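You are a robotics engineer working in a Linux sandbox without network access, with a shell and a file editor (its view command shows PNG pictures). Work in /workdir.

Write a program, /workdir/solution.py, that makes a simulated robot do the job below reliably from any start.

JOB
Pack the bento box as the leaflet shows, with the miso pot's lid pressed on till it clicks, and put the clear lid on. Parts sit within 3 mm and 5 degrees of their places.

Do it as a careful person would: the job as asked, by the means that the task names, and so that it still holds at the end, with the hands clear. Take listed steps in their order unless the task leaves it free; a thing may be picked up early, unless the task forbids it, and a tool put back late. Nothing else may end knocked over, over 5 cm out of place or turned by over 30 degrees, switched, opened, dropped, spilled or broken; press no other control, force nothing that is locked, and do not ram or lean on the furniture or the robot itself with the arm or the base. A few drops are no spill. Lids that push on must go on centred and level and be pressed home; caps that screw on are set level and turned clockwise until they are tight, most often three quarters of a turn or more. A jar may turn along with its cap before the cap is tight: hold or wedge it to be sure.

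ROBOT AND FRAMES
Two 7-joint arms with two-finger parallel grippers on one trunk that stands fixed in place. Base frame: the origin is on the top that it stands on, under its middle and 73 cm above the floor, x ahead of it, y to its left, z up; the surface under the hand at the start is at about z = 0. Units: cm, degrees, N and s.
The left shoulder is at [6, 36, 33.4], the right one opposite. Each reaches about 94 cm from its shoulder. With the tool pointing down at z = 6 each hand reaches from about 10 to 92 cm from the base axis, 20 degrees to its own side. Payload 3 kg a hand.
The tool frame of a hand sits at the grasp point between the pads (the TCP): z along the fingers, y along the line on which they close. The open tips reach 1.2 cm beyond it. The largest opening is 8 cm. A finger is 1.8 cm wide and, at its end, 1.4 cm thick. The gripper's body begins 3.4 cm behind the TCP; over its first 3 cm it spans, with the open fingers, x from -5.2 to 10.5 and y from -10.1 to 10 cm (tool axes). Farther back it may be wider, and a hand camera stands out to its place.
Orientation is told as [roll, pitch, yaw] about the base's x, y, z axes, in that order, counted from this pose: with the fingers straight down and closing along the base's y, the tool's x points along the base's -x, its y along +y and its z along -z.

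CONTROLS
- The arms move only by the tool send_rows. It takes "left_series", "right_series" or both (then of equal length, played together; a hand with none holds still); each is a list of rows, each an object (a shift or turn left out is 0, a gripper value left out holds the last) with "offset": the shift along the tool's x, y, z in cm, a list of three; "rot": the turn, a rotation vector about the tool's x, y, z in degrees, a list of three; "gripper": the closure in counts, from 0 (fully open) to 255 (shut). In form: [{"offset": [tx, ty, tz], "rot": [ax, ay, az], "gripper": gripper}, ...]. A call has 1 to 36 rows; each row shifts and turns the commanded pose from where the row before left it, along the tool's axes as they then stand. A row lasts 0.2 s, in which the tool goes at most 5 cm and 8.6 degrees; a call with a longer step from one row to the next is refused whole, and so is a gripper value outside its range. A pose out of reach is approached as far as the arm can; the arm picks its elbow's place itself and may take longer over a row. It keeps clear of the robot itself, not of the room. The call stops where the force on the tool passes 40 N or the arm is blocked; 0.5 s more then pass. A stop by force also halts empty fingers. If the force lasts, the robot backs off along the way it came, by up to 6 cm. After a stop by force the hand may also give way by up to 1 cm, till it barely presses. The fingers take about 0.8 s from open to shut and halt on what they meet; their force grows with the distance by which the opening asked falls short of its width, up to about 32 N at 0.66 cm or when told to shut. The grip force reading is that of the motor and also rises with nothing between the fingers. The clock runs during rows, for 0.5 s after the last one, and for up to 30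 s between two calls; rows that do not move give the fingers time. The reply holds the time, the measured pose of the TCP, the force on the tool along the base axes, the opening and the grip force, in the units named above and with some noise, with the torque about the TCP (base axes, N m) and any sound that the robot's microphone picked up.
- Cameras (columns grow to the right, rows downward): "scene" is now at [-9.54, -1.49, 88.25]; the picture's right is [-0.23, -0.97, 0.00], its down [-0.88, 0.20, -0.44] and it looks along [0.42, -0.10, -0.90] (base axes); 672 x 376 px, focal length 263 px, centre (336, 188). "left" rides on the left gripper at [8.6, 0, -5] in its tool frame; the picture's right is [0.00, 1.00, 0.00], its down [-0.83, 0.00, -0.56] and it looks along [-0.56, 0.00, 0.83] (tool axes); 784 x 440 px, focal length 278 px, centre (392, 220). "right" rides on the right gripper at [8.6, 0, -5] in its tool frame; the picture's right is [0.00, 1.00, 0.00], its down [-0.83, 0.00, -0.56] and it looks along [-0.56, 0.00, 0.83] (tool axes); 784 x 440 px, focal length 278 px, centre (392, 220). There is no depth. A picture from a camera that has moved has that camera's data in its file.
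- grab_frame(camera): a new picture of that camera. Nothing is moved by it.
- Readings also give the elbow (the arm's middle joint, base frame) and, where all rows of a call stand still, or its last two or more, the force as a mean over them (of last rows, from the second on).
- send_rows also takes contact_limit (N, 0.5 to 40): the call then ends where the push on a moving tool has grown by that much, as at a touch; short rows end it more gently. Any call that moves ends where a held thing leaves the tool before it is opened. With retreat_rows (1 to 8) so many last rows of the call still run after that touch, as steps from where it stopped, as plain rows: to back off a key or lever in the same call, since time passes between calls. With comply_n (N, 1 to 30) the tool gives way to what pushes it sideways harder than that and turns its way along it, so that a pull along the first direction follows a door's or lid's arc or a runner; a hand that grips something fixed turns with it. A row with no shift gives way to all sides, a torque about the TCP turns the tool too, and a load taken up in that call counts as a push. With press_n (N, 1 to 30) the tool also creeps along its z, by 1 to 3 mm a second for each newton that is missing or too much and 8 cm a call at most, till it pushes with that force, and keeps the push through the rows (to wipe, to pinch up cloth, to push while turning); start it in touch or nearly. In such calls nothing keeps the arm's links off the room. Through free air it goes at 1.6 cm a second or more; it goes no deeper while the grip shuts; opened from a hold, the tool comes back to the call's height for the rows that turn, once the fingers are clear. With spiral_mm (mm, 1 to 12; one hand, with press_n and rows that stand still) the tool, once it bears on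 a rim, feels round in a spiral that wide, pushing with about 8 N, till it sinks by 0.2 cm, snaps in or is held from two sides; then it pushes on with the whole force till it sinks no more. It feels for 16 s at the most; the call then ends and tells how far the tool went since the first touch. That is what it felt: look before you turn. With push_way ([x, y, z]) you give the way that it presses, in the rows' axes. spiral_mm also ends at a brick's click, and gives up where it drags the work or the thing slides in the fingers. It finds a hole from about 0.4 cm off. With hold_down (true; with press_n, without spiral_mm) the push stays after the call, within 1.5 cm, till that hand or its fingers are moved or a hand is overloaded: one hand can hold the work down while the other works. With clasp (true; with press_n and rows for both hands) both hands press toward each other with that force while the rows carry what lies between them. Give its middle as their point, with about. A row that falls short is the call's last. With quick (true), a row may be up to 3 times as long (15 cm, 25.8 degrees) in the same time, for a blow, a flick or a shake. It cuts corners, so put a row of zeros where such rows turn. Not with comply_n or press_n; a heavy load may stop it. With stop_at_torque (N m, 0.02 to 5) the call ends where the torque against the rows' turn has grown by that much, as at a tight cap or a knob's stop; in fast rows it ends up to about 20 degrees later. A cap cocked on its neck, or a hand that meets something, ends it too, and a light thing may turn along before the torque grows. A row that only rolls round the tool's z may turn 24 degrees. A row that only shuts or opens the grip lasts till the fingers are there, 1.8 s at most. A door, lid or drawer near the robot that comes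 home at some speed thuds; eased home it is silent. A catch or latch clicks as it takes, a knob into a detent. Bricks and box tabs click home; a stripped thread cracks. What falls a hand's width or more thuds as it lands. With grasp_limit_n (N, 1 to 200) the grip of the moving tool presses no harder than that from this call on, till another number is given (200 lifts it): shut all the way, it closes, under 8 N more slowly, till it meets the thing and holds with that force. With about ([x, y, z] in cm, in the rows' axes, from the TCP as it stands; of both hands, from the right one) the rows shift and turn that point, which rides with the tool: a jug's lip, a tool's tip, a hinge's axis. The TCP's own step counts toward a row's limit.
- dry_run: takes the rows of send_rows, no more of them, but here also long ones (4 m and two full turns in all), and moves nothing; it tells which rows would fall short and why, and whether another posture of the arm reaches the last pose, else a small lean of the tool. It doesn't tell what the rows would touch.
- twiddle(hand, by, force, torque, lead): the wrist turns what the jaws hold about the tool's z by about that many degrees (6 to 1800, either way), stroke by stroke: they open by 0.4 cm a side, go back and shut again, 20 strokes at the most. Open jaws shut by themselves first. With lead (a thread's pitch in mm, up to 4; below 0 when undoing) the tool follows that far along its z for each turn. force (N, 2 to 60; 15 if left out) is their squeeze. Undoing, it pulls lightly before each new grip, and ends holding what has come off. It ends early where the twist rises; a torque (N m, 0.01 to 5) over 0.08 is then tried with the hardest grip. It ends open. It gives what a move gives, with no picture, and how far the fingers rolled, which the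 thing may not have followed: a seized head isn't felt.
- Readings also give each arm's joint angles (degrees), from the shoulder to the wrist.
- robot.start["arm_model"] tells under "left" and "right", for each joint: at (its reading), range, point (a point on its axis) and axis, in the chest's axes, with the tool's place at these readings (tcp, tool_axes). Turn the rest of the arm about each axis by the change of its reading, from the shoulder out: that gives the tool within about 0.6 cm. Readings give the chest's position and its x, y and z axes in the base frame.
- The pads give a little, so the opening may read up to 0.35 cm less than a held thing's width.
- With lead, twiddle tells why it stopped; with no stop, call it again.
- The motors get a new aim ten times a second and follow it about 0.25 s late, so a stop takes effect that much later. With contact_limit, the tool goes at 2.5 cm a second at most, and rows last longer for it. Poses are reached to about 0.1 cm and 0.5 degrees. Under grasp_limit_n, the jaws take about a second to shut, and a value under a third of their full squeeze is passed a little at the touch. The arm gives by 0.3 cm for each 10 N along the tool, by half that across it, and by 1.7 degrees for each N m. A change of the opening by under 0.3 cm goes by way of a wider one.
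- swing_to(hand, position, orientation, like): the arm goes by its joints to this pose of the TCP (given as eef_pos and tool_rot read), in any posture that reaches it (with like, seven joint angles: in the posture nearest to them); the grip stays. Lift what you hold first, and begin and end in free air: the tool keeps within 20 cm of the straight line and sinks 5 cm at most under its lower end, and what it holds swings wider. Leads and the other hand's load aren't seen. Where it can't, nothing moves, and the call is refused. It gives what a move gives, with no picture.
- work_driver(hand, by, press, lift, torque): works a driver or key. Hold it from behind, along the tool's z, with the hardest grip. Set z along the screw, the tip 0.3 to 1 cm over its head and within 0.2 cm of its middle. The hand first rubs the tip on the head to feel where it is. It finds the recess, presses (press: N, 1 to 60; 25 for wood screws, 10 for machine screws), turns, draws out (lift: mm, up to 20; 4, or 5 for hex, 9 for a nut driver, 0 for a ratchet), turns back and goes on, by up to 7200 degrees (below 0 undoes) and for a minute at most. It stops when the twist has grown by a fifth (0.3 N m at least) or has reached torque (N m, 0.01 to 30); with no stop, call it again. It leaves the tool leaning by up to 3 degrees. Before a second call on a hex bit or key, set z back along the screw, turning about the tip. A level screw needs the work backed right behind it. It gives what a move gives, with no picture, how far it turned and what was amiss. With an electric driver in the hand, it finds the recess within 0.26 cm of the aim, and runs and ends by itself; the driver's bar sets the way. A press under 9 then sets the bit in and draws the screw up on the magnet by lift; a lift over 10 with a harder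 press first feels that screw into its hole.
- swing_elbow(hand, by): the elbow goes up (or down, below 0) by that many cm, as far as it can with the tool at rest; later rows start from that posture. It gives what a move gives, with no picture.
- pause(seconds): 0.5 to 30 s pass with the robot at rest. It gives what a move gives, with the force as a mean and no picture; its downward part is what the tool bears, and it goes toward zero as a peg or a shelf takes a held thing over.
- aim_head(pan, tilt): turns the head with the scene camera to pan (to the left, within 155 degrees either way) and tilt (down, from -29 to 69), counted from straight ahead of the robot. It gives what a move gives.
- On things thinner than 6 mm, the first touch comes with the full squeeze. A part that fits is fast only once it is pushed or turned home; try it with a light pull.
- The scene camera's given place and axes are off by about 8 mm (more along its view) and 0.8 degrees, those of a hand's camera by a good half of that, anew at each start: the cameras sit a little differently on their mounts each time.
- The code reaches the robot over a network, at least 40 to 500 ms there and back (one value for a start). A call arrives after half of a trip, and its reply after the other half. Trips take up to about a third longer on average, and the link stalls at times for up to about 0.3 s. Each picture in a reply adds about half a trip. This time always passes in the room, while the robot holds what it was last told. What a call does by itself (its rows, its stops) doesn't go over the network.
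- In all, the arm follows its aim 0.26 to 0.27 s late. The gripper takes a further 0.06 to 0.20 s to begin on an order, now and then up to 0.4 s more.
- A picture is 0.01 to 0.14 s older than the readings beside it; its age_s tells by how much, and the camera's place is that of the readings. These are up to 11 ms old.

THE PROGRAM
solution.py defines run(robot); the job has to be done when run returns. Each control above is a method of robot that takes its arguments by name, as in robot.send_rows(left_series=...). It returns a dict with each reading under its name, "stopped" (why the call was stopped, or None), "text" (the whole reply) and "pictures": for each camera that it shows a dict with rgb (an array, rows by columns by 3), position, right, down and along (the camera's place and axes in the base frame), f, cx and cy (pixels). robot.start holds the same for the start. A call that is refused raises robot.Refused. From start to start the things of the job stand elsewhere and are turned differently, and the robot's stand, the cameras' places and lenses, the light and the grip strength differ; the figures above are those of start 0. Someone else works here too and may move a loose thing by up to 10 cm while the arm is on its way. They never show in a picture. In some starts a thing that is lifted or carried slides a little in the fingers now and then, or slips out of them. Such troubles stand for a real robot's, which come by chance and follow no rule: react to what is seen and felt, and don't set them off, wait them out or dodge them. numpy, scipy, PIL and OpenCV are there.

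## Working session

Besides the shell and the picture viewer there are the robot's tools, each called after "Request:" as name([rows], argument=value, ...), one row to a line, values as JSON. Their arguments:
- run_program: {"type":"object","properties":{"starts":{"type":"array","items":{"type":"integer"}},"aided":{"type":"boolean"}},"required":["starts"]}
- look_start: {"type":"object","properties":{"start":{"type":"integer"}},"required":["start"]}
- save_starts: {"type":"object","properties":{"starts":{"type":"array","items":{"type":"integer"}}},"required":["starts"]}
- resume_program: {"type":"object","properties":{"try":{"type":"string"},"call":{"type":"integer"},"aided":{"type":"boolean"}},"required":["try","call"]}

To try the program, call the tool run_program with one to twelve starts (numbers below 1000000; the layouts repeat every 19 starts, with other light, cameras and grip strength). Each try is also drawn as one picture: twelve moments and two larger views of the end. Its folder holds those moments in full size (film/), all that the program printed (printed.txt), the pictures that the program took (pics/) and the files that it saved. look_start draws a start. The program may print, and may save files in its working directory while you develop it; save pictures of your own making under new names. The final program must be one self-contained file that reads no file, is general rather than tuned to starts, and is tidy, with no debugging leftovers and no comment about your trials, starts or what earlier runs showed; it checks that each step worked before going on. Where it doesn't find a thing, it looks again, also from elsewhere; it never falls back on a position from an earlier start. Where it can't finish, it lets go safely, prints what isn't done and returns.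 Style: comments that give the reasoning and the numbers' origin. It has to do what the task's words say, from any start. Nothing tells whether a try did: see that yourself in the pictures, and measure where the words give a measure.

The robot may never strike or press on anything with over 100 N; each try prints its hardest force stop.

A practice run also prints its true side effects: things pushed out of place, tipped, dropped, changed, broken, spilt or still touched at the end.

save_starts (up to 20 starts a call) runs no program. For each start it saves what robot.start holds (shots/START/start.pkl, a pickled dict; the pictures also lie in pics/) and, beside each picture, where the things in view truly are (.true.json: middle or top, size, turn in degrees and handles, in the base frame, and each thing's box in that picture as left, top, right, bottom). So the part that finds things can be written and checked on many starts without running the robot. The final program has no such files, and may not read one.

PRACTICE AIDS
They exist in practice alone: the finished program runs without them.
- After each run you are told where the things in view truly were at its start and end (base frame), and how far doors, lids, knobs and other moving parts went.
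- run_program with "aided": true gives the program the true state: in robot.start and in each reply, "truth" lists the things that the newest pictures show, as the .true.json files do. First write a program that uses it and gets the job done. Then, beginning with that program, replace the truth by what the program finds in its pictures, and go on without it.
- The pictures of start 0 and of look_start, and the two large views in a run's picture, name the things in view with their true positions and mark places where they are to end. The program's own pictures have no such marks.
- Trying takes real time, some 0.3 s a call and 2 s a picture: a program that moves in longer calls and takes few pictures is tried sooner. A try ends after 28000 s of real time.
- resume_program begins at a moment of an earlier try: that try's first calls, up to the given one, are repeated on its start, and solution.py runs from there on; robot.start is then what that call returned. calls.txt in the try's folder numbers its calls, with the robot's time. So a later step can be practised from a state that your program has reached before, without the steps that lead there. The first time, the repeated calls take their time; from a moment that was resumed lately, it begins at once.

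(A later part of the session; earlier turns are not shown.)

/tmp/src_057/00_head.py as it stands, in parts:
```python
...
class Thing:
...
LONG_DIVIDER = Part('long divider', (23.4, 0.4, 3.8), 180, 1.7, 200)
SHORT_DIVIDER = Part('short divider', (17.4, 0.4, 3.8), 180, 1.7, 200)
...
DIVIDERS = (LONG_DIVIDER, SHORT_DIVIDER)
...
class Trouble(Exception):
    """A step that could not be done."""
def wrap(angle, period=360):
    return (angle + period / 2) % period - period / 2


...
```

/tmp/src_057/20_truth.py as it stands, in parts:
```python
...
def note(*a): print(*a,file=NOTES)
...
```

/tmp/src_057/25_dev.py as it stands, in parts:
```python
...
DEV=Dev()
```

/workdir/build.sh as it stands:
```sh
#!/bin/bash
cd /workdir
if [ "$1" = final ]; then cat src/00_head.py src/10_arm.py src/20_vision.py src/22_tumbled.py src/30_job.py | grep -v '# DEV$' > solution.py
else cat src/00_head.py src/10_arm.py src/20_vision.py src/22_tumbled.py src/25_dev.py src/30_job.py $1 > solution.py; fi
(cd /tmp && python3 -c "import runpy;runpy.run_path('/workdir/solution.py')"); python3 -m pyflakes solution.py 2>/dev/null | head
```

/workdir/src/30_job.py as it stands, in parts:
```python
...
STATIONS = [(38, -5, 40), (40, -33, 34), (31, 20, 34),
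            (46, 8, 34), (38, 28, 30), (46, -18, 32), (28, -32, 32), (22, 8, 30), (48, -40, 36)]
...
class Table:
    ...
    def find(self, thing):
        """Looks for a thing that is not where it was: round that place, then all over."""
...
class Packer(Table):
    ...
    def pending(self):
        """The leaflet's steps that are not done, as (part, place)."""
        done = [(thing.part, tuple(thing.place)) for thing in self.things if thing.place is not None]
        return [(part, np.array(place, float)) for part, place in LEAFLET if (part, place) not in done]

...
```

```bash
cd /workdir && for s in 106 102 105 110 111 112 113 114; do echo "== $s"; grep -E "INJECT|LIES|BRING|BLOCKED|MISSED|DRAG|HAND OVER|stopped|leant|PUT BACK" runs/058_start$s/notes.txt | cut -c1-190; done
```

```text
== 106
BRING long divider [ 48.35 -36.37   1.   -96.76] right [ 48.35 -36.37   4.3   83.24   0.     0.  ] 1.80 put [27.23 -4.43  3.8  82.05  0.    0.  ]
   INJECT long divider [ 46.09 -33.05   9.51  83.1   -0.4   -0.1 ]
   LIES [  50.59  -33.41    1.37  -93.75    0.01 -110.6 ] tilt 111
   DRAG long divider [ 52.36 -33.53   0.71] [ 52.62 -29.54   2.76  82.04   0.     0.  ] [ 0.6  -1.04] -7.69
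   LIES [ 51.17 -34.33   0.2  -91.37   0.   -90.  ] tilt 90
BRING long divider [ 51.17 -34.33   0.2  -91.37   0.   -90.  ] right [ 52.83 -44.37   1.25 -91.37   0.     0.  ] 5.40 put [49.    2.26 20.74  0.    0.   45.  ] rescue
   HAND OVER [-0.02 -0.03 -0.09  0.2  -0.   -0.1 ] 0.36 [-0.02  0.65  0.02] [-0.04 -0.01 -0.   -0.1  -0.2  -0.1 ]
BRING short divider [ 44.79 -35.93   1.   -96.75] right [ 44.79 -35.93   4.3   83.25   0.     0.  ] 1.80 put [ 27.23  -4.67   3.8  172.08   0.     0.  ]
   INJECT short divider [ 42.44 -26.91   9.37 105.8   -0.1    0.  ]
   LIES [ 41.4  -25.57   0.2  -83.15   0.    90.  ] tilt 90
BRING short divider [ 41.4  -25.57   0.2  -83.15   0.    90.  ] right [ 38.68 -18.84   1.25  96.85   0.     0.  ] 5.40 put [46.    2.26 20.74  0.    0.   45.  ] rescue
   HAND OVER [ 0.    0.04 -0.01 -0.2  -0.3  -0.2 ] 0.33 [-0.29 -0.09  0.12] [ 0.01  0.    0.03  0.2   0.1  -0.1 ]
== 102
BRING long divider [ 42.86 -36.21   1.   -59.72] right [ 42.86 -36.21   4.3  120.28   0.     0.  ] 1.80 put [29.07 -3.85  3.8  85.73  0.    0.  ]
   INJECT long divider [ 41.84 -30.27   9.28 114.7    0.2   -0.3 ]
   LIES [ 42.53 -28.73   0.2  118.21   0.    90.  ] tilt 90
BRING long divider [ 42.53 -28.73   0.2  118.21   0.    90.  ] right [ 39.48 -19.02   1.25 -61.79   0.     0.  ] 5.40 put [36.    2.26 20.74  0.    0.   45.  ] rescue
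   HAND OVER [-0.02  0.01 -0.01 -0.1   0.    0.2 ] 0.35 [-0.14  0.02 -0.06] [ 0.02  0.03 -0.    0.    0.    0.  ]
BRING short divider [ 39.82 -38.01   1.   -59.68] right [ 39.82 -38.01   4.3  120.32   0.     0.  ] 1.80 put [ 29.08  -4.16   3.8  175.52   0.     0.  ]
   INJECT short divider [ 39.81 -37.93   9.38 120.4   -0.1   -0.3 ]
   LIES [ 38.81 -38.24   1.24 -61.83   1.23  87.76] tilt 88
BRING short divider [ 38.81 -38.24   1.24 -61.83   1.23  87.76] left [ 33.87 -32.96   2.31 -61.83   1.23  -2.24] 4.40 put [ 36.    3.6  20.6   0.    0.  -45. ] rescue
   HAND OVER [-0.02  0.01 -0.01 -0.2  -0.2  -0.  ] 0.32 [0.13 0.09 0.57] [-0.01 -0.03 -0.03 -0.1  -0.2  -0.1 ]
== 105
BRING long divider [ 45.48 -22.74   1.   -84.43] right [ 45.48 -22.74   4.3   95.57   0.     0.  ] 1.80 put [28.93  5.61  3.8  97.74  0.    0.  ]
   INJECT long divider [ 42.75 -17.79   9.4   95.9    0.1   -0.2 ]
   LIES [ 42.61 -17.22   0.81  96.09  -0.34  -3.59] tilt 4
BRING long divider [ 42.61 -17.22   0.81  96.09  -0.34  -3.59] right [ 41.77 -11.3    4.14  96.09  -0.34  -3.59] 2.00 put [28.1  11.6   3.8  97.72  0.    0.  ] rescue
BRING short divider [ 41.91 -23.     1.   -84.42] right [ 41.91 -23.     4.3   95.58   0.     0.  ] 1.80 put [28.85  5.78  3.8   7.67  0.    0.  ]
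   INJECT short divider [ 41.32 -21.77   9.48  92.2   -0.3    0.1 ]
   LIES [ 41.34 -21.56   2.05  90.67   0.09  -4.2 ] tilt 4
BRING short divider [ 41.34 -21.56   2.05  90.67   0.09  -4.2 ] right [ 41.1  -21.56   5.34  90.67   0.09  -4.2 ] 2.00 put [28.81  5.81  3.8   7.65  0.    0.  ] rescue
== 110
BRING long divider [ 49.58 -38.55   1.   -84.42] right [ 49.58 -38.55   4.3   95.58   0.     0.  ] 1.80 put [31.38 -0.48  3.8  88.11  0.    0.  ]
   INJECT long divider [ 47.12 -33.1    9.43  94.8   -0.1    0.2 ]
   LIES [ 47.4  -32.78   0.91  93.93   0.23  -4.61] tilt 5
BRING long divider [ 47.4  -32.78   0.91  93.93   0.23  -4.61] right [ 46.72 -26.8    4.17  93.93   0.23  -4.61] 2.00 put [31.59  5.55  3.8  88.03  0.    0.  ] rescue
BRING short divider [ 45.99 -38.83   1.   -84.44] right [ 45.99 -38.83   4.3   95.56   0.     0.  ] 1.80 put [ 31.43  -0.29   3.8  177.91   0.     0.  ]
   INJECT short divider [ 45.63 -31.97   9.33 109.    -0.2    0.1 ]
   LIES [ 47.98 -29.06   1.38 127.19  -0.   111.05] tilt 111
   DRAG short divider [ 49.39 -27.98   0.7 ] [ 46.97 -24.8    2.77 132.94   0.     0.  ] [0.38 2.17] -136.58
   LIES [ 48.45 -27.43   0.2  128.68   0.    90.  ] tilt 90
BRING short divider [ 48.45 -27.43   0.2  128.68   0.    90.  ] right [ 45.56 -20.78   1.25 -51.32  -0.     0.  ] 5.40 put [36.    2.26 20.74  0.    0.   45.  ] rescue
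   HAND OVER [-0.02  0.05  0.03 -0.2  -0.4  -0.  ] 0.32 [ 0.19 -0.19 -0.07] [ 0.01 -0.01 -0.01 -0.1  -0.2   0.  ]
== 111
BRING long divider [ 49.62 -36.53   1.   -91.47] right [ 49.62 -36.53   4.3   88.53   0.     0.  ] 1.80 put [30.04 -3.34  3.8  94.72  0.    0.  ]
   INJECT long divider [ 49.5  -36.44   9.57  88.5    0.1    0.  ]
   LIES [ 50.1  -36.02   0.68 -91.9   -0.12   5.25] tilt 5
BRING long divider [ 50.1  -36.02   0.68 -91.9   -0.12   5.25] right [ 50.03 -29.01   3.95  88.1    0.12  -5.25] 2.00 put [29.47  3.59  3.8  94.68  0.    0.  ] rescue
   BLOCKED [0.25 0.3  3.87 0.02 0.1  0.4 ]
BRING short divider [ 46.01 -36.39   1.   -91.48] right [ 46.01 -36.39   4.3   88.52   0.     0.  ] 1.80 put [30.04 -3.35  3.8   4.64  0.    0.  ]
   INJECT short divider [ 45.14 -28.14   9.14  69.2   -0.4    0.2 ]
   LIES [  45.09  -27.75   -0.14 -111.79   -0.01    4.09] tilt 4
BRING short divider [  45.09  -27.75   -0.14 -111.79   -0.01    4.09] right [ 44.87 -27.66   3.16  68.21   0.01  -4.09] 2.00 put [30.04 -3.34  3.8   4.67  0.    0.  ] rescue
== 112
BRING long divider [  52.11  -47.13    1.   -119.62] right [ 52.11 -47.13   4.3   60.38   0.     0.  ] 1.80 put [ 30.67 -14.17   3.8   88.1    0.     0.  ]
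   INJECT long divider [ 49.84 -43.51   9.32  63.3    0.     0.  ]
   LIES [  48.28  -41.51    1.23 -115.19   -0.04  108.07] tilt 108
   LIES [  48.17  -41.53    1.39 -114.84   -0.    111.  ] tilt 111
   DRAG long divider [ 46.56 -40.79   0.71] [ 46.56 -40.79   2.78  88.19   0.     0.  ] [0.38 2.17] -84.56
   LIES [ 48.35 -39.96   0.2   65.69   0.   -90.  ] tilt 90
BRING long divider [ 48.35 -39.96   0.2   65.69   0.   -90.  ] right [ 49.5  -32.8    1.25  65.69   0.     0.  ] 5.40 put [46.    2.26 20.74  0.    0.   45.  ] rescue
   HAND OVER [ 0.05  0.02  0.02  0.1   0.1  -0.2 ] 0.35 [-0.04  0.02 -0.04] [-0.01  0.05  0.06  0.    0.2   0.5 ]
BRING short divider [  48.94  -45.29    1.   -119.57] right [ 48.94 -45.29   4.3   60.43   0.     0.  ] 1.80 put [ 30.77 -14.31   3.8   -1.72   0.     0.  ]
   INJECT short divider [ 47.47 -42.56   9.26  55.6    0.4    0.1 ]
   LIES [  46.3   -43.7     0.56 -121.36   -3.33   81.92] tilt 82
   DRAG short divider [ 44.7  -42.71   0.82] [ 44.7  -42.71   2.59  88.11   0.     0.  ] [-0.03 -1.2 ] 18.67
   <202> stopped in row 8 (right hand): the force on the tool passed its limit at 40 N (the readings are from after the
   LIES [ 45.91 -43.83   0.62  60.24   3.74 -80.49] tilt 81
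BRING short divider [ 45.91 -43.83   0.62  60.24   3.74 -80.49] right [ 40.88 -48.95   1.68  60.24   3.74   9.51] 5.40 put [36.    2.79 20.21  0.    0.   45.  ] rescue
   HAND OVER [-0.06  0.04  0.12 -0.    0.1  -0.6 ] 0.38 [0.05 0.24 0.5 ] [ 0.02  0.03  0.03 -0.   -0.3  -0.3 ]
== 113
BRING long divider [ 48.75 -37.43   1.   -96.26] right [ 48.75 -37.43   4.3   83.74   0.     0.  ] 1.80 put [28.2  -4.76  3.8  93.53  0.    0.  ]
   INJECT long divider [ 48.76 -37.53   9.28  83.5    0.    -0.1 ]
   LIES [ 49.88 -36.76   1.87  86.05  -0.   119.57] tilt 120
   DRAG long divider [ 51.53 -36.87   0.94] [ 51.96 -36.84   3.48   3.65 -20.     0.  ] [2.2 0. ] -25.14
   LIES [  50.86  -36.87    1.37  -89.     -0.   -112.05] tilt 112
   DRAG long divider [ 52.62 -36.83   0.66] [ 52.69 -40.83   2.76  93.68   0.     0.  ] [ 1.1  -1.91] -24.06
   LIES [  51.55  -38.91    1.18  -85.74    0.49 -105.86] tilt 106
   DRAG long divider [ 53.38 -38.77   0.66] [ 53.38 -38.77   2.58  93.67   0.     0.  ] [ 1.1  -1.91] -23.74
   LIES [ 52.58 -40.97   0.68 -82.29   1.93 -93.57] tilt 94
BRING long divider [ 52.58 -40.97   0.68 -82.29   1.93 -93.57] right [ 55.46 -47.67   1.37 -82.29   1.93  -3.57] 5.40 put [46.    2.26 20.74  0.    0.   45.  ] rescue
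   HAND OVER [ 0.01 -0.    0.04  0.1  -0.3   0.3 ] 0.38 [-0.28 -0.24  0.29] [-0.01 -0.04  0.02  0.2   0.   -0.1 ]
BRING short divider [ 45.22 -36.99   1.   -96.31] right [ 45.22 -36.99   4.3   83.69   0.     0.  ] 1.80 put [28.1  -4.76  3.8   3.51  0.    0.  ]
   INJECT short divider [ 44.17 -31.77   9.16  71.7   -0.1   -0.2 ]
   LIES [  44.48  -31.      0.75 -107.69   -5.78    3.53] tilt 7
BRING short divider [  44.48  -31.      0.75 -107.69   -5.78    3.53] right [ 44.39 -30.63   4.02  72.31   5.78  -3.53] 2.00 put [28.1  -4.82  3.8   3.67  0.    0.  ] rescue
== 114
BRING long divider [  47.51  -44.81    1.   -118.36] right [ 47.51 -44.81   4.3   61.64   0.     0.  ] 1.80 put [30.82 -8.93  3.8  91.11  0.    0.  ]
   INJECT long divider [ 45.25 -39.7    9.43  65.5   -0.1   -0.1 ]
   LIES [  43.58  -39.33    1.3    53.42    0.01 -109.32] tilt 109
   DRAG long divider [ 42.14 -38.26   0.67] [ 42.14 -38.26   2.69  91.12   0.     0.  ] [0.38 2.17] -132.28
   LIES [  43.98  -38.09    0.2  -125.14    0.     90.  ] tilt 90
BRING long divider [  43.98  -38.09    0.2  -125.14    0.     90.  ] right [ 47.31 -30.05   1.25  54.86  -0.     0.  ] 5.40 put [47.5   2.26 20.74  0.    0.   45.  ] rescue
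   HAND OVER [0.01 0.01 0.03 0.   0.4  0.  ] 0.37 [-0.08  0.15 -0.09] [-0.02  0.02  0.06  0.    0.2   0.3 ]
BRING short divider [  44.39  -43.13    1.   -118.31] right [ 44.39 -43.13   4.3   61.69   0.     0.  ] 1.80 put [30.89 -9.02  3.8   1.1   0.    0.  ]
   INJECT short divider [ 44.01 -41.74   9.34  59.5   -0.3   -0.2 ]
   LIES [  43.89  -41.73    0.78 -122.44   -0.23    6.71] tilt 7
BRING short divider [  43.89  -41.73    0.78 -122.44   -0.23    6.71] right [ 43.57 -41.51   4.06  57.56   0.23  -6.71] 2.00 put [30.85 -9.03  3.8   1.05  0.    0.  ] rescue
```

```bash
cd /workdir && grep -E "^(19[6-9]|20[0-5]) " runs/058_start112/trace.txt | cut -c1-420; sed -n '/def stroke/,/def mid_comp/p' src/30_job.py; sed -n '/def review/,$p' src/30_job.py; grep -n "pic .*call \(18[0-9]\|19[0-9]\|20[0-9]\|21[0-9]\)" runs/058_start112/notes.txt
```

```text
196 t423 swing r advance/lift_elbow/swing n0 at [36.  -9.5 22.  44.6  0.1  0.1] e [  2.22   1.86   5.02  -0.19 -34.1    0.1 ] o8.01 F [ 0.2 -0.2  0.2] J [ 40 -15   1 154   1  42  -4] 
197 dry_run right drag/choose/can_follow every row is in reach
198 t427 send_ r slide_out/drag/travel n12 at [ 44.8 -42.7   8.6  88.3   0.    0. ] e [0.07 0.03 0.14 0.19 0.   0.  ] o0.00 F [ 0.3  0.8 -0.2] J [  17    7  -25  157   11   17 -106] 
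199 t430 send_ r drag/stroke/feel_to n11 at [ 44.6 -42.8   3.4  88.1   0.1  -0.1] e [-0.08 -0.05 -0.02  0.17  0.1  -0.1 ] o0.00 F [-0.1  1.2 -0.1] J [  10   18  -14  154   28    9 -118] 
200 t431 send_ r drag/stroke/trim n1 at [ 44.7 -42.7   3.5  88.2   0.1   0. ] e [ 0.01 -0.02 -0.03  0.26  0.17 -0.07] o0.00 F [ 0.4  0.8 -1.3] J [  11   18  -14  154   27    9 -118] 
201 t434 send_ r drag/stroke/feel_to n13 at [ 44.8 -42.8   2.6  88.1   0.1   0. ] e [ 0.11 -0.11  0.93  0.25  0.27 -0.07] o0.00 F [ 0.  -0.5  1.1] J [   8   20  -12  153   29    8 -120] stopped in row 9 (right hand): the force on the tool changed by as much as was asked; the commanded pose now lies on the row's line, as far along as the tool got
202 t436 send_ r drag/stroke/drag n16 at [ 44.8 -43.1   2.6  88.1   0.1   0.1] e [-0.01  0.91  0.04  0.    0.    0.1 ] o0.00 F [ 0.8 -0.2 -0.2] J [   8   20  -12  153   29    8 -120] stopped in row 8 (right hand): the force on the tool passed its limit at 40 N (the readings are from after the stop)
203 t438 send_ r drag/stroke/rise n4 at [ 44.9 -42.9   8.5  88.1   0.1   0. ] e [ 0.12  0.15  0.    0.    0.   -0.1 ] o0.00 F [ 0.3 -0.6  0.2] J [  19    8  -26  156   12   17 -107] 
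204 t441 send_ r look_down_on/look_from/travel n11 at [ 30.8 -10.   16.7  88.   34.2  -0.2] e [-0.07  0.13 -0.27 -0.1   0.   -0.2 ] o7.99 F [-0.5 -0.9  0.1] J [ 56   1  -2 143 -20  66 -20] 
    def stroke(self, tool, shift, doubt):
        """Presses on a top that the tips meet within `doubt` of this pose, and drags it by `shift`.

        Tells whether they found it.
        """
        arm, near = self.arm, raised(tool, tool[2] + doubt)
        touched = (arm.feel_to(near) and arm.trim(near, 0.08)
                   and not arm.feel_to(raised(tool, tool[2] - doubt), 2, 0.15))
        if touched:
            arm.drag(np.r_[shift, 0, 0], 3)
        note('' if touched else '   NO NUDGE', arm.at - tool)  # DEV
        arm.rise()
        return touched

    def mid_compartment(self, cup):
    def review(self):
        """Looks the packed food over, till none of it has had to be touched or one has to be packed again."""
        # A filled cup is looked at with its ball, the capped pot by its lid.
        food = [thing for thing in self.things
                if thing.place is not None and thing.part not in (*DIVIDERS, *self.stacks().values())]
        for demand in (0.68, 0.76, 0.84, 0.9):
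            note('REVIEW')  # DEV
            before = self.corrections
            for thing in food:
                if not self.settle(thing, thing.place, demand):
                    thing.place = None
                    return
            if self.corrections == before:
                break
        self.locate_box()
        self.shaken = False

    def pending(self):
        """The leaflet's steps that are not done, as (part, place)."""
        done = [(thing.part, tuple(thing.place)) for thing in self.things if thing.place is not None]
        return [(part, np.array(place, float)) for part, place in LEAFLET if (part, place) not in done]

    def advance(self):
        """Has a go at the first step not done; after a mishap, clears the box of strays and looks it over."""
        self.arm.lift_elbow()
        part, place = self.pending()[0]
        loose = [thing for thing in self.things if thing.place is None]
        thing = min((thing for thing in loose if thing.part is part),
                    key=lambda thing: apart(thing.pose, compose(self.box, place)))
        nearly = self.within_nudge(thing, place)
        if self.shaken:
            strays = [each for each in loose if (each.tumbled or covers(BOX, self.box, each.pose))
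                      and not (each is thing and nearly or each.part in DIVIDERS
                               or each.part is POT_LID and self.capped)]
            if strays:
                self.set_aside(*sorted(strays, key=lambda stray: -stray.middle[2]))
            else:
                self.review()
            return
        aim = place
        if part in BALLS or part is POT_LID and not self.capped:
            # It goes to where its seat really is.
            aim = np.r_[relative(self.box, self.seat(part).pose)[:2], place[2:]]
        if (nearly or self.bring(thing, aim)) and self.settle(thing, place):
            thing.place = place
            # All is looked over before the clear lid goes on.
            self.shaken = len(self.pending()) == 1
        else:
            self.shaken |= covers(BOX, self.box, thing.middle)

    def pack(self):
        self.use(self.arms['right'])
        self.find_box()
        self.calibrate()
        self.find_leaflet()
        self.survey()
        for left in reversed(range(len(LEAFLET))):
            for _ in range(30):
                self.advance()
                if len(self.pending()) == left:
                    break
            else:
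                raise Trouble(f'the {self.pending()[0][0].name} could not be packed')

    def withdraw(self):
        if self.arm and self.arm.holding:
            self.put_back()
        for arm in self.arms.values():
            arm.park()


def run(robot):
    robot = DEV.wrap(robot)  # DEV
    packer = Packer(robot)
    for stage in (packer.pack, packer.withdraw):
        try:
            stage()
        except Exception as trouble:   # whatever it is, the hands still have to let go and leave
            note(traceback.format_exc())  # DEV
            print(f'Stopped: {trouble}.')
    if packer.pending():
        print(f'Not done: {", ".join(part.name for part, _ in packer.pending())}.')
123:   [pic 42 call 180 t 389 lost]
126:   [pic 43 call 183 t 393 locate_box]
128:   [pic 44 call 185 t 397 look_round]
129:   [pic 45 call 187 t 399 look_round]
130:   [pic 46 call 190 t 404 look_round]
131:   [pic 47 call 192 t 407 look_round]
139:   [pic 48 call 195 t 420 locate_box]
145:   [pic 49 call 205 t 441 locate_box]
147:   [pic 50 call 208 t 447 look_round]
148:   [pic 51 call 210 t 449 look_round]
149:   [pic 52 call 213 t 453 look_round]
150:   [pic 53 call 215 t 457 look_round]
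```

```bash
cd /workdir && sed -n '/^class Table/,/def packed/p' src/30_job.py; sed -n '/def find(self/,/def obstacles/p' src/30_job.py
```

```text
class Table:
    """What is where, as seen by the hands' cameras."""

    def __init__(self, robot):
        self.robot = robot
        self.arms = {side: Arm(robot, side) for side in ('right', 'left')}
        self.mounts, self.colours = {}, {}
        self.arm = None      # the one at work; the other waits out of its way
        self.box = None
        self.things = []
        self.tops_of_rice = []
        self.dead_ends = []  # free spots at which the hand has failed to set a thing down

    @property
    def other(self):
        return next(arm for arm in self.arms.values() if arm is not self.arm)

    def look(self, load=3.3):
        arm = self.arm
        picture = self.robot.grab_frame(camera=arm.side)['pictures'][arm.side]
        view = View(picture, arm.at[:3], self.mounts.get(arm.side, np.zeros(6)), arm.opening, load * arm.holding)
        self.colours[arm.side] = table_colour(view, self.colours.get(arm.side))
        if self.colours[arm.side] is None:
            raise Trouble('the table is not to be seen')
        view.balance(self.colours[arm.side])
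        return view

    def look_from(self, x, y, z, yaw=0.0, pitch=CAMERA_DOWN):
        """Looks with the camera there, or as near to that as the arm gets with ease."""
        arm = self.arm
        tool = tool_for_camera(x, y, z, yaw, pitch)
        tool[3] = arm.yaw_for(tool, yaw)
        tool, opening = arm.eased(tool), None if arm.holding else 8
        if not arm.travel(tool, opening=opening):
            arm.lift_elbow(0)
            arm.travel(tool, opening=opening)
        return self.look()

    def look_down_on(self, place, z, pitch=24.0):
        """Looks straight down on a place, with as little turning of the hand as will do.

        At the usual pitch the place shows well clear of the fingers.
        """
        arm = self.arm
        if arm.holding:
            # A load is kept level, so the camera stands back instead.
            back = (z - RIM) * np.tan(np.radians(25.5 - arm.aim[4]))
            return self.look_from(*place[:2] - back * heading(arm.aim[3]), z, *arm.aim[3:5])

        def awkwardness(yaw):
            tool = tool_for_camera(*place[:2], z, yaw, pitch)
            return (abs(yaw - arm.aim[3]) + 60 * max(0, 3 - arm.ease(tool))
                    + 60 * max(0, 12 - arm.base_gap(tool)))
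        yaws = [arm.aim[3], *arm.sign * np.arange(0.0, 181, 45)]
        return self.look_from(*place[:2], z, min(yaws, key=awkwardness), pitch)

    def look_round(self, place, z):
        """Four pictures of a place: from above, and from 29 degrees to three sides."""
        views = [self.look_down_on(place, z)]
        yaw = self.arm.aim[3]
        for turn, pitch in ((65, 32), (180, 5), (295, 32)):
            views.append(self.look_from(*place[:2] + 0.55 * z * heading(yaw + turn), z, yaw, pitch))
        return views

    def use(self, arm):
        if arm is self.arm:
            return
        for other in self.arms.values():
            if other is not arm:
                other.park()
        self.arm = arm
        if self.box is None:
            # The hand starts above the leaflet, which stands 26 cm high.
            arm.move(raised(arm.aim, max(arm.aim[2], 34)))
        elif arm.side not in self.mounts:
            self.calibrate()

    def calibrate(self):
        """Finds how the camera really sits on the hand: it may be off by up to 1 cm.

        Shifted views tell the camera's turn, turned views its shift.
        """
        s = self.arm.sign
        for _ in range(3):
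            views = [self.look_from(self.box[0] + dx, self.box[1] + dy, *rest) for dx, dy, *rest in (
                (3, 14 * s, 27), (3, -14 * s, 27), (-6, 0, 20, 0, 0),
                (0, -11 * s, 19, 90 * s, 0), (9, 0, 20, 180 * s, 0))]
            mount, box, agreement = calibrate(views, self.box)
            note('calibrated', self.arm.side, mount, box, agreement)  # DEV
            # The box may have been moved between the pictures; one more has to bear them out.
            if agreement > 0.4:
                self.mounts[self.arm.side] = mount
                self.set_box(box)
                self.locate_box()
                if apart(box, self.box) < 0.25:
                    return
            else:
                self.find_box()
        raise Trouble('the box does not keep still enough to set the camera by')

    def packed(self, part):
    def find(self, thing):
        """Looks for a thing that is not where it was: round that place, then all over."""
        part, thing.place = thing.part, None
        note('   FIND', part.name)  # DEV
        # The clear lid may lie on the box, and hide it.
        if part is not CLEAR_LID:
            self.locate_box()
        if thing.fallen and self.examine(thing, thing.middle):
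            return
        for station in (None, *STATIONS):
            view = self.look_from(*station) if station else self.look_down_on(thing.middle, 27)
            radius = 0.75 * view.position[2]
            sureness, pose = self.seek(view, thing, view.position, radius)
            if self.believable(sureness, pose) and not thing.fallen:
                thing.seen_at(pose)
                note('   found', pose, sureness, DEV.error(part, pose))  # DEV
                return
            score, pose = best_pose(self.clues([view], thing), part, view.position, radius)
            note('   search', '%.2f' % score, middle_of(part, pose), DEV.lying(part, pose))  # DEV
            if score > FAINT.get(part, 0.55) and self.examine(thing, middle_of(part, pose)):
                return
        self.survey()

    def obstacles(self, *but):
```

```bash
cd /workdir && cat > tools/exp_lean.py <<'E'


class Leaner(Packer):
    def survey(self):
        try:
            super().survey()
        except Trouble as trouble:
            note(trouble)
        self.things = [t for t in self.things if t.part not in DIVIDERS]
        long = Thing(LONG_DIVIDER, np.array([46.5, -33.1, 0, 0]), None, np.array([48.32, -36.33, 1, -96.72]), True)
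        self.things += [long, Thing(SHORT_DIVIDER, np.array([44.75, -35.91, 1, -96.69]))]
        self.find(long)

    def advance(self):
        self.goes = getattr(self, 'goes', 0) + 1
        if self.pending()[0][0] not in DIVIDERS or self.goes > 6: raise Trouble('enough')
        super().advance()


def run(robot):
    robot = DEV.wrap(robot)
    STATIONS[3:] = []
    packer = Leaner(robot)
    for stage in (packer.pack, packer.withdraw):
        try:
            stage()
        except Exception as trouble:
            note(traceback.format_exc())
            print('Stopped:', trouble)
    raise RuntimeError('practice harness, not the solution')
E
./build.sh tools/exp_lean.py
```

```text
(no output)
```

Request:
resume_program(try="057_start106", call=64, aided=true)

```text
start 106: the program crashed; ended at 436 s after 130 calls; force stops 0; side effects: none; picture: runs/059_start106/film.png
truly, at the start (base frame, cm): bento box middle [27.2, -4.5, 2.4], turned -98.0 degrees; long divider middle [48.3, -36.3, 2.9], turned -97.0 degrees; short divider middle [44.8, -35.9, 2.9], turned -97.0 degrees; rice roll middle [35.8, 29.8, 2.3], turned -93.0 degrees; rice roll middle [35.4, 23.3, 2.3], turned -93.0 degrees; rice roll middle [35.1, 16.8, 2.3], turned -93.0 degrees; omelette slice middle [27.2, 23.7, 2.0], turned -93.0 degrees; omelette slice middle [26.9, 17.2, 2.0], turned -93.0 degrees; sushi roll middle [19.9, 24.1, 2.1], turned -93.0 degrees; sushi roll middle [19.6, 17.6, 2.1], turned -93.0 degrees; cherry tomato middle [20.3, 30.8, 2.1], turned -93.0 degrees; meatball middle [27.6, 30.4, 2.2], turned -93.0 degrees; green side cup middle [49.6, 5.3, 1.0], turned -102.0 degrees; orange side cup middle [42.9, -1.8, 1.0], turned -83.0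 degrees; miso pot middle [44.7, -9.5, 1.3], turned -59.0 degrees; bento lid middle [27.2, -37.6, 1.7], turned -90.0 degrees
truly, at the end (base frame, cm): bento box middle [26.9, -4.3, 2.4], turned -98.0 degrees; long divider middle [27.0, -4.3, 2.4], turned -98.0 degrees; short divider middle [27.0, -4.3, 2.4], turned -8.0 degrees; rice roll middle [35.8, 29.8, 2.3], turned -93.0 degrees; rice roll middle [35.4, 23.3, 2.3], turned -93.0 degrees; rice roll middle [35.1, 16.8, 2.3], turned -93.0 degrees; omelette slice middle [27.2, 23.7, 2.0], turned -93.0 degrees; omelette slice middle [26.9, 17.2, 2.0], turned -93.0 degrees; sushi roll middle [19.9, 24.1, 2.1], turned -93.0 degrees; sushi roll middle [19.6, 17.6, 2.1], turned -93.0 degrees; cherry tomato middle [20.3, 30.8, 2.1], turned -93.0 degrees; meatball middle [27.6, 30.4, 2.2], turned -93.0 degrees; green side cup middle [49.6, 5.3, 1.0], turned -102.0 degrees; orange side cup middle [42.9, -1.8, 1.0], turned -83.0 degrees; miso pot middle [44.7, -9.5, 1.3], turned -59.0 degrees; bento lid middle [27.2, -37.6, 1.7], turned -90.0 degrees
Stopped: enough
Traceback (most recent call last):
  File "solution.py", line 2928, in run
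    raise RuntimeError('practice harness, not the solution')
RuntimeError: practice harness, not the solution
```

```bash
cd /workdir && grep -E "LIES|BRING|BLOCKED|MISSED|DRAG|HAND OVER|stopped|leant|PUT BACK|shut|pressed" runs/059_start106/notes.txt | cut -c1-190; ./build.sh final; cp -r src /tmp/src_060; cp solution.py /tmp/solution_060.py; awk 'length>120' solution.py; grep -nE "DEV|note\(|truth|traceback|pickle|open\(" solution.py; wc -l solution.py; diff /tmp/solution_safe_056.py solution.py
```

```text
   LIES [ 47.54 -33.3    0.84  83.74  -0.05 -36.04] tilt 36
BRING long divider [ 47.54 -33.3    0.84  83.74  -0.05 -36.04] right [ 46.52 -24.64   3.5   83.74  -0.05 -22.  ] 2.00 put [27.56  4.06  3.7  82.17  0.    0.  ] rescue
   shut [-0.01 -0.03  0.   -0.24 -0.05  0.3 ] 0.35
   <41> stopped in row 14 (right hand): the held thing left the tool
   LIES [ 47.26 -33.08   0.78 -96.84   0.1   35.04] tilt 35
BRING long divider [ 47.26 -33.08   0.78 -96.84   0.1   35.04] right [ 46.19 -25.91   3.49  83.16  -0.1  -22.  ] 2.00 put [27.36  2.6   3.71 82.19  0.    0.  ] rescue
   shut [ 0.04  0.01 -0.04 -0.36 -0.3   0.5 ] 0.35
   pressed 0.02
BRING short divider [ 44.75 -35.91   1.   -96.69] right [ 44.75 -35.91   4.3   83.31   0.     0.  ] 1.80 put [ 27.2   -4.32   3.8  172.23   0.     0.  ]
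   shut [ 0.    0.02 -0.05 -0.1   0.4   0.1 ] 0.35
   pressed 0.05
2787 solution.py
73a74
> REFLECTION = Part("the walls' image in the box's glossy floor", BOX.size, 180)
987a989
>     REFLECTION: [loft([frame_ring(23.6, 17.6, z, (16, 12)) for z in (FLOOR, 2 * FLOOR - RIM)], 'lacquer')],
1010c1012
< FAINT = {MEATBALL: 0.3, CLEAR_LID: 0.3, LONG_DIVIDER: 0.35, SHORT_DIVIDER: 0.35}
---
> FAINT = {MEATBALL: 0.3, CLEAR_LID: 0.3, LONG_DIVIDER: 0.39, SHORT_DIVIDER: 0.39}
1102a1105,1115
> def evidence(clues, paint, spots):
>     return np.mean([clue.read(paint, clue.view.project(spots), np.zeros(spots.shape[:-1]))[0] for clue in clues], 0)
> 
> 
> def strewn(clues, paint, near, reach, heights, count):
>     """Spots in the room round a place, drawn by how much all the pictures show there."""
>     spots = np.c_[near[:2] + RANDOM.uniform(-reach, reach, (300000, 2)), RANDOM.uniform(*heights, 300000)]
>     seen = evidence(clues, paint, spots) ** 4 + 1e-9
>     return RANDOM.choice(spots, count, p=seen / seen.sum())
> 
> 
1105,1113c1118,1122
<     large, (length, _, height) = part.large, part.size
<     spots = near[:2] + RANDOM.uniform(-1, 1, (400000, 2)) * (radius + length / 2)
<     spots = np.c_[spots, RANDOM.uniform(0.2, 6.0 + 2 * large, len(spots))]
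<     seen = np.mean([clue.read('edge' if large else 'any', clue.view.project(spots), np.zeros(len(spots)))[0]
<                     for clue in clues], axis=0) ** 4 + 1e-9
<     spots = RANDOM.choice(spots, 24000 if large else 4000, p=seen / seen.sum())
<     if not large:
<         return Rotation.random(len(spots), RANDOM), spots
<     # A long thing lies nearly level (a divider on any of its sides), and the spot is anywhere on its edges.
---
>     length, _, height = part.size
>     if not part.large:
>         return Rotation.random(4000, RANDOM), strewn(clues, 'any', near, radius + length / 2, (0.2, 6), 4000)
>     # The clear lid lies nearly level, and a spot is anywhere on its edges.
>     spots = strewn(clues, 'edge', near, radius + length / 2, (0.2, 8), 24000)
1115d1123
<     angles[:, 2] += 90 * (part in DIVIDERS) * RANDOM.integers(0, 2, len(spots))
1117,1118c1125
<     edges = points[(points[:, 2] < 0.1) | (points[:, 2] > points[:, 2].max() - 0.1)]
<     middles = spots - turns.apply(RANDOM.choice(edges, len(spots)) - [0, 0, height / 2])
---
>     middles = spots - turns.apply(RANDOM.choice(points, len(spots)) - [0, 0, height / 2])
1122a1130,1146
> def divider_guesses(clues, part, near, radius, flat):
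>     """Attitudes and middles that lay a divider's edge along a straight, nearly level edge of the pictures."""
>     length, _, height = part.size
>     ends = strewn(clues, 'edge', near, radius + length / 2, (0.2 if flat else height - 0.2, 9), (2, 150000))
>     run = np.linalg.norm(ends[1] - ends[0], axis=1)
>     weights = 1e-12 + ((run > 0.45 * length) & (run < length) & (abs(ends[1] - ends[0])[:, 2] < 0.4 * run)
>                        & (np.hypot(*(ends.mean(0)[:, :2] - near[:2]).T) < radius + 2))
>     fitting = weights > 1
>     weights[fitting] = 1e-9 + evidence(clues, 'edge', np.linspace(*ends[:, fitting], 12)).mean(0) ** 4
>     drawn = RANDOM.choice(len(run), 8000, p=weights / weights.sum())
>     (start, end), run = ends[:, drawn], run[drawn] + 1e-6
>     angles = np.c_[bearing((end - start).T), np.degrees(np.arcsin((start - end)[:, 2] / run)),
>                    RANDOM.choice([-90, 90], len(run)) * flat + RANDOM.normal(0, 8, len(run))]
>     turns, slides = Rotation.from_euler('ZYX', angles, degrees=True), RANDOM.uniform(-0.5, 0.5, len(run))
>     return turns, (start + end) / 2 + turns.apply(np.outer(slides * (length - run), [1, 0, 0]) - [0, 0, height / 2])
> 
> 
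1136c1160
<     return np.mean(scores, axis=0) - 0.03 * (middles[:, 2] - 2)
---
>     return np.mean(scores, axis=0) - (0.01 if part in DIVIDERS else 0.03) * (middles[:, 2] - 2)
1171c1195
<     Of the poses that have the same outline, it is the most upright, unless a divider's slot tells.
---
>     Of the poses that have the same outline, it is the most upright.
1173d1196
<     score, pose = climb(clues, part, *guesses(clues, part, near, radius))
1175,1181c1198,1199
<         slotted = by_slot(clues, part, pose)
<         if slotted is not None:
<             score, pose = refine(clues, part, slotted, [0, 1, 1, 1, 1, 1])
<             slotted = by_slot(clues, part, pose)
<         if slotted is not None:
<             return score, slotted
<         score *= 0.65
---
>         return max((divider_pose(clues, part, near, radius, flat) for flat in (False, True)), key=lambda way: way[0])
>     score, pose = climb(clues, part, *guesses(clues, part, near, radius))
1184c1202
<     angles = (0, 90, 180, 270) if part is RICE else (0, 180) if part in (*MARKED, *DIVIDERS) else (0,)
---
>     angles = (0, 90, 180, 270) if part is RICE else (0, 180) if part in MARKED else (0,)
1187a1206,1221
> def divider_pose(clues, part, near, radius, flat):
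>     """(match, pose) of a divider that lies flat, or else stands on edge.
> 
>     The glossy red floor of the box has long edges too, so it takes the slot to be sure of one.
>     """
>     rolling = 1 if flat else 0.15
>     score, pose = climb(clues, part, *divider_guesses(clues, part, near, radius, flat), [1, 1, 1, rolling, 1, 1])
>     slotted = by_slot(clues, part, pose)
>     if slotted is not None:
>         score, pose = refine(clues, part, slotted, [0, 1, 1, 1, 1, 1])
>         slotted = by_slot(clues, part, pose)
>     if slotted is None:
>         return 0.65 * score, min(pose, rolled(part, pose, 180, 'y'), key=tilt)
>     return score, slotted
> 
> 
1193c1227
<     shifts, plainness, facing = np.arange(-0.7, 0.7, 0.05 / part.size[0]) * part.size[0], 0, []
---
>     shifts, plainness, weight = np.arange(-0.4 * part.size[0], 0.4 * part.size[0], 0.05), 0, 0
1203c1237
<         facing.append(abs(ray[1]) / np.linalg.norm(ray))
---
>         facing = abs(ray[1]) / np.linalg.norm(ray)
1205,1206c1239,1244
<         plainness += (notch - notch[::-1]) * facing[-1]
<     plainness = gaussian_filter1d(plainness, 3) / max(sum(facing), 0.8)
---
>         plainness += (notch - notch[::-1]) * facing
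>         weight += facing * visible.mean()
>     # An end, or a wall that it crosses, can look like a slot too; but slid there, its outline no longer fits.
>     middles = placed(pose, np.c_[shifts, 0 * shifts, 0 * shifts + part.size[2] / 2])
>     scores = match(clues, part, attitude(pose) * Rotation.identity(len(shifts)), middles, 0.2)
>     plainness = gaussian_filter1d(plainness, 3) / max(weight, 0.4) * (scores > scores.max() - 0.08)
1315c1353,1354
<                 for turn in (0, 180) for roll in (0, 90, 180, 270) for x in (ends if roll else (0, -3, 3, -6, 6))]
---
>                 for turn in (0, 180) for roll in (0, 90, 180, 270)
>                 for x in (ends if roll else (0, -3, 3, -6, 6, *ends))]
1650a1690
>         known += [Thing(REFLECTION, self.box)] * (thing.part in DIVIDERS)
1853a1894,1896
>             # The closing fingers right a divider that leans up to 25 degrees more than they do.
>             if width < 1 and abs(turn[2]) < 47:
>                 turn[2] = np.clip(turn[2], -22, 22)
```

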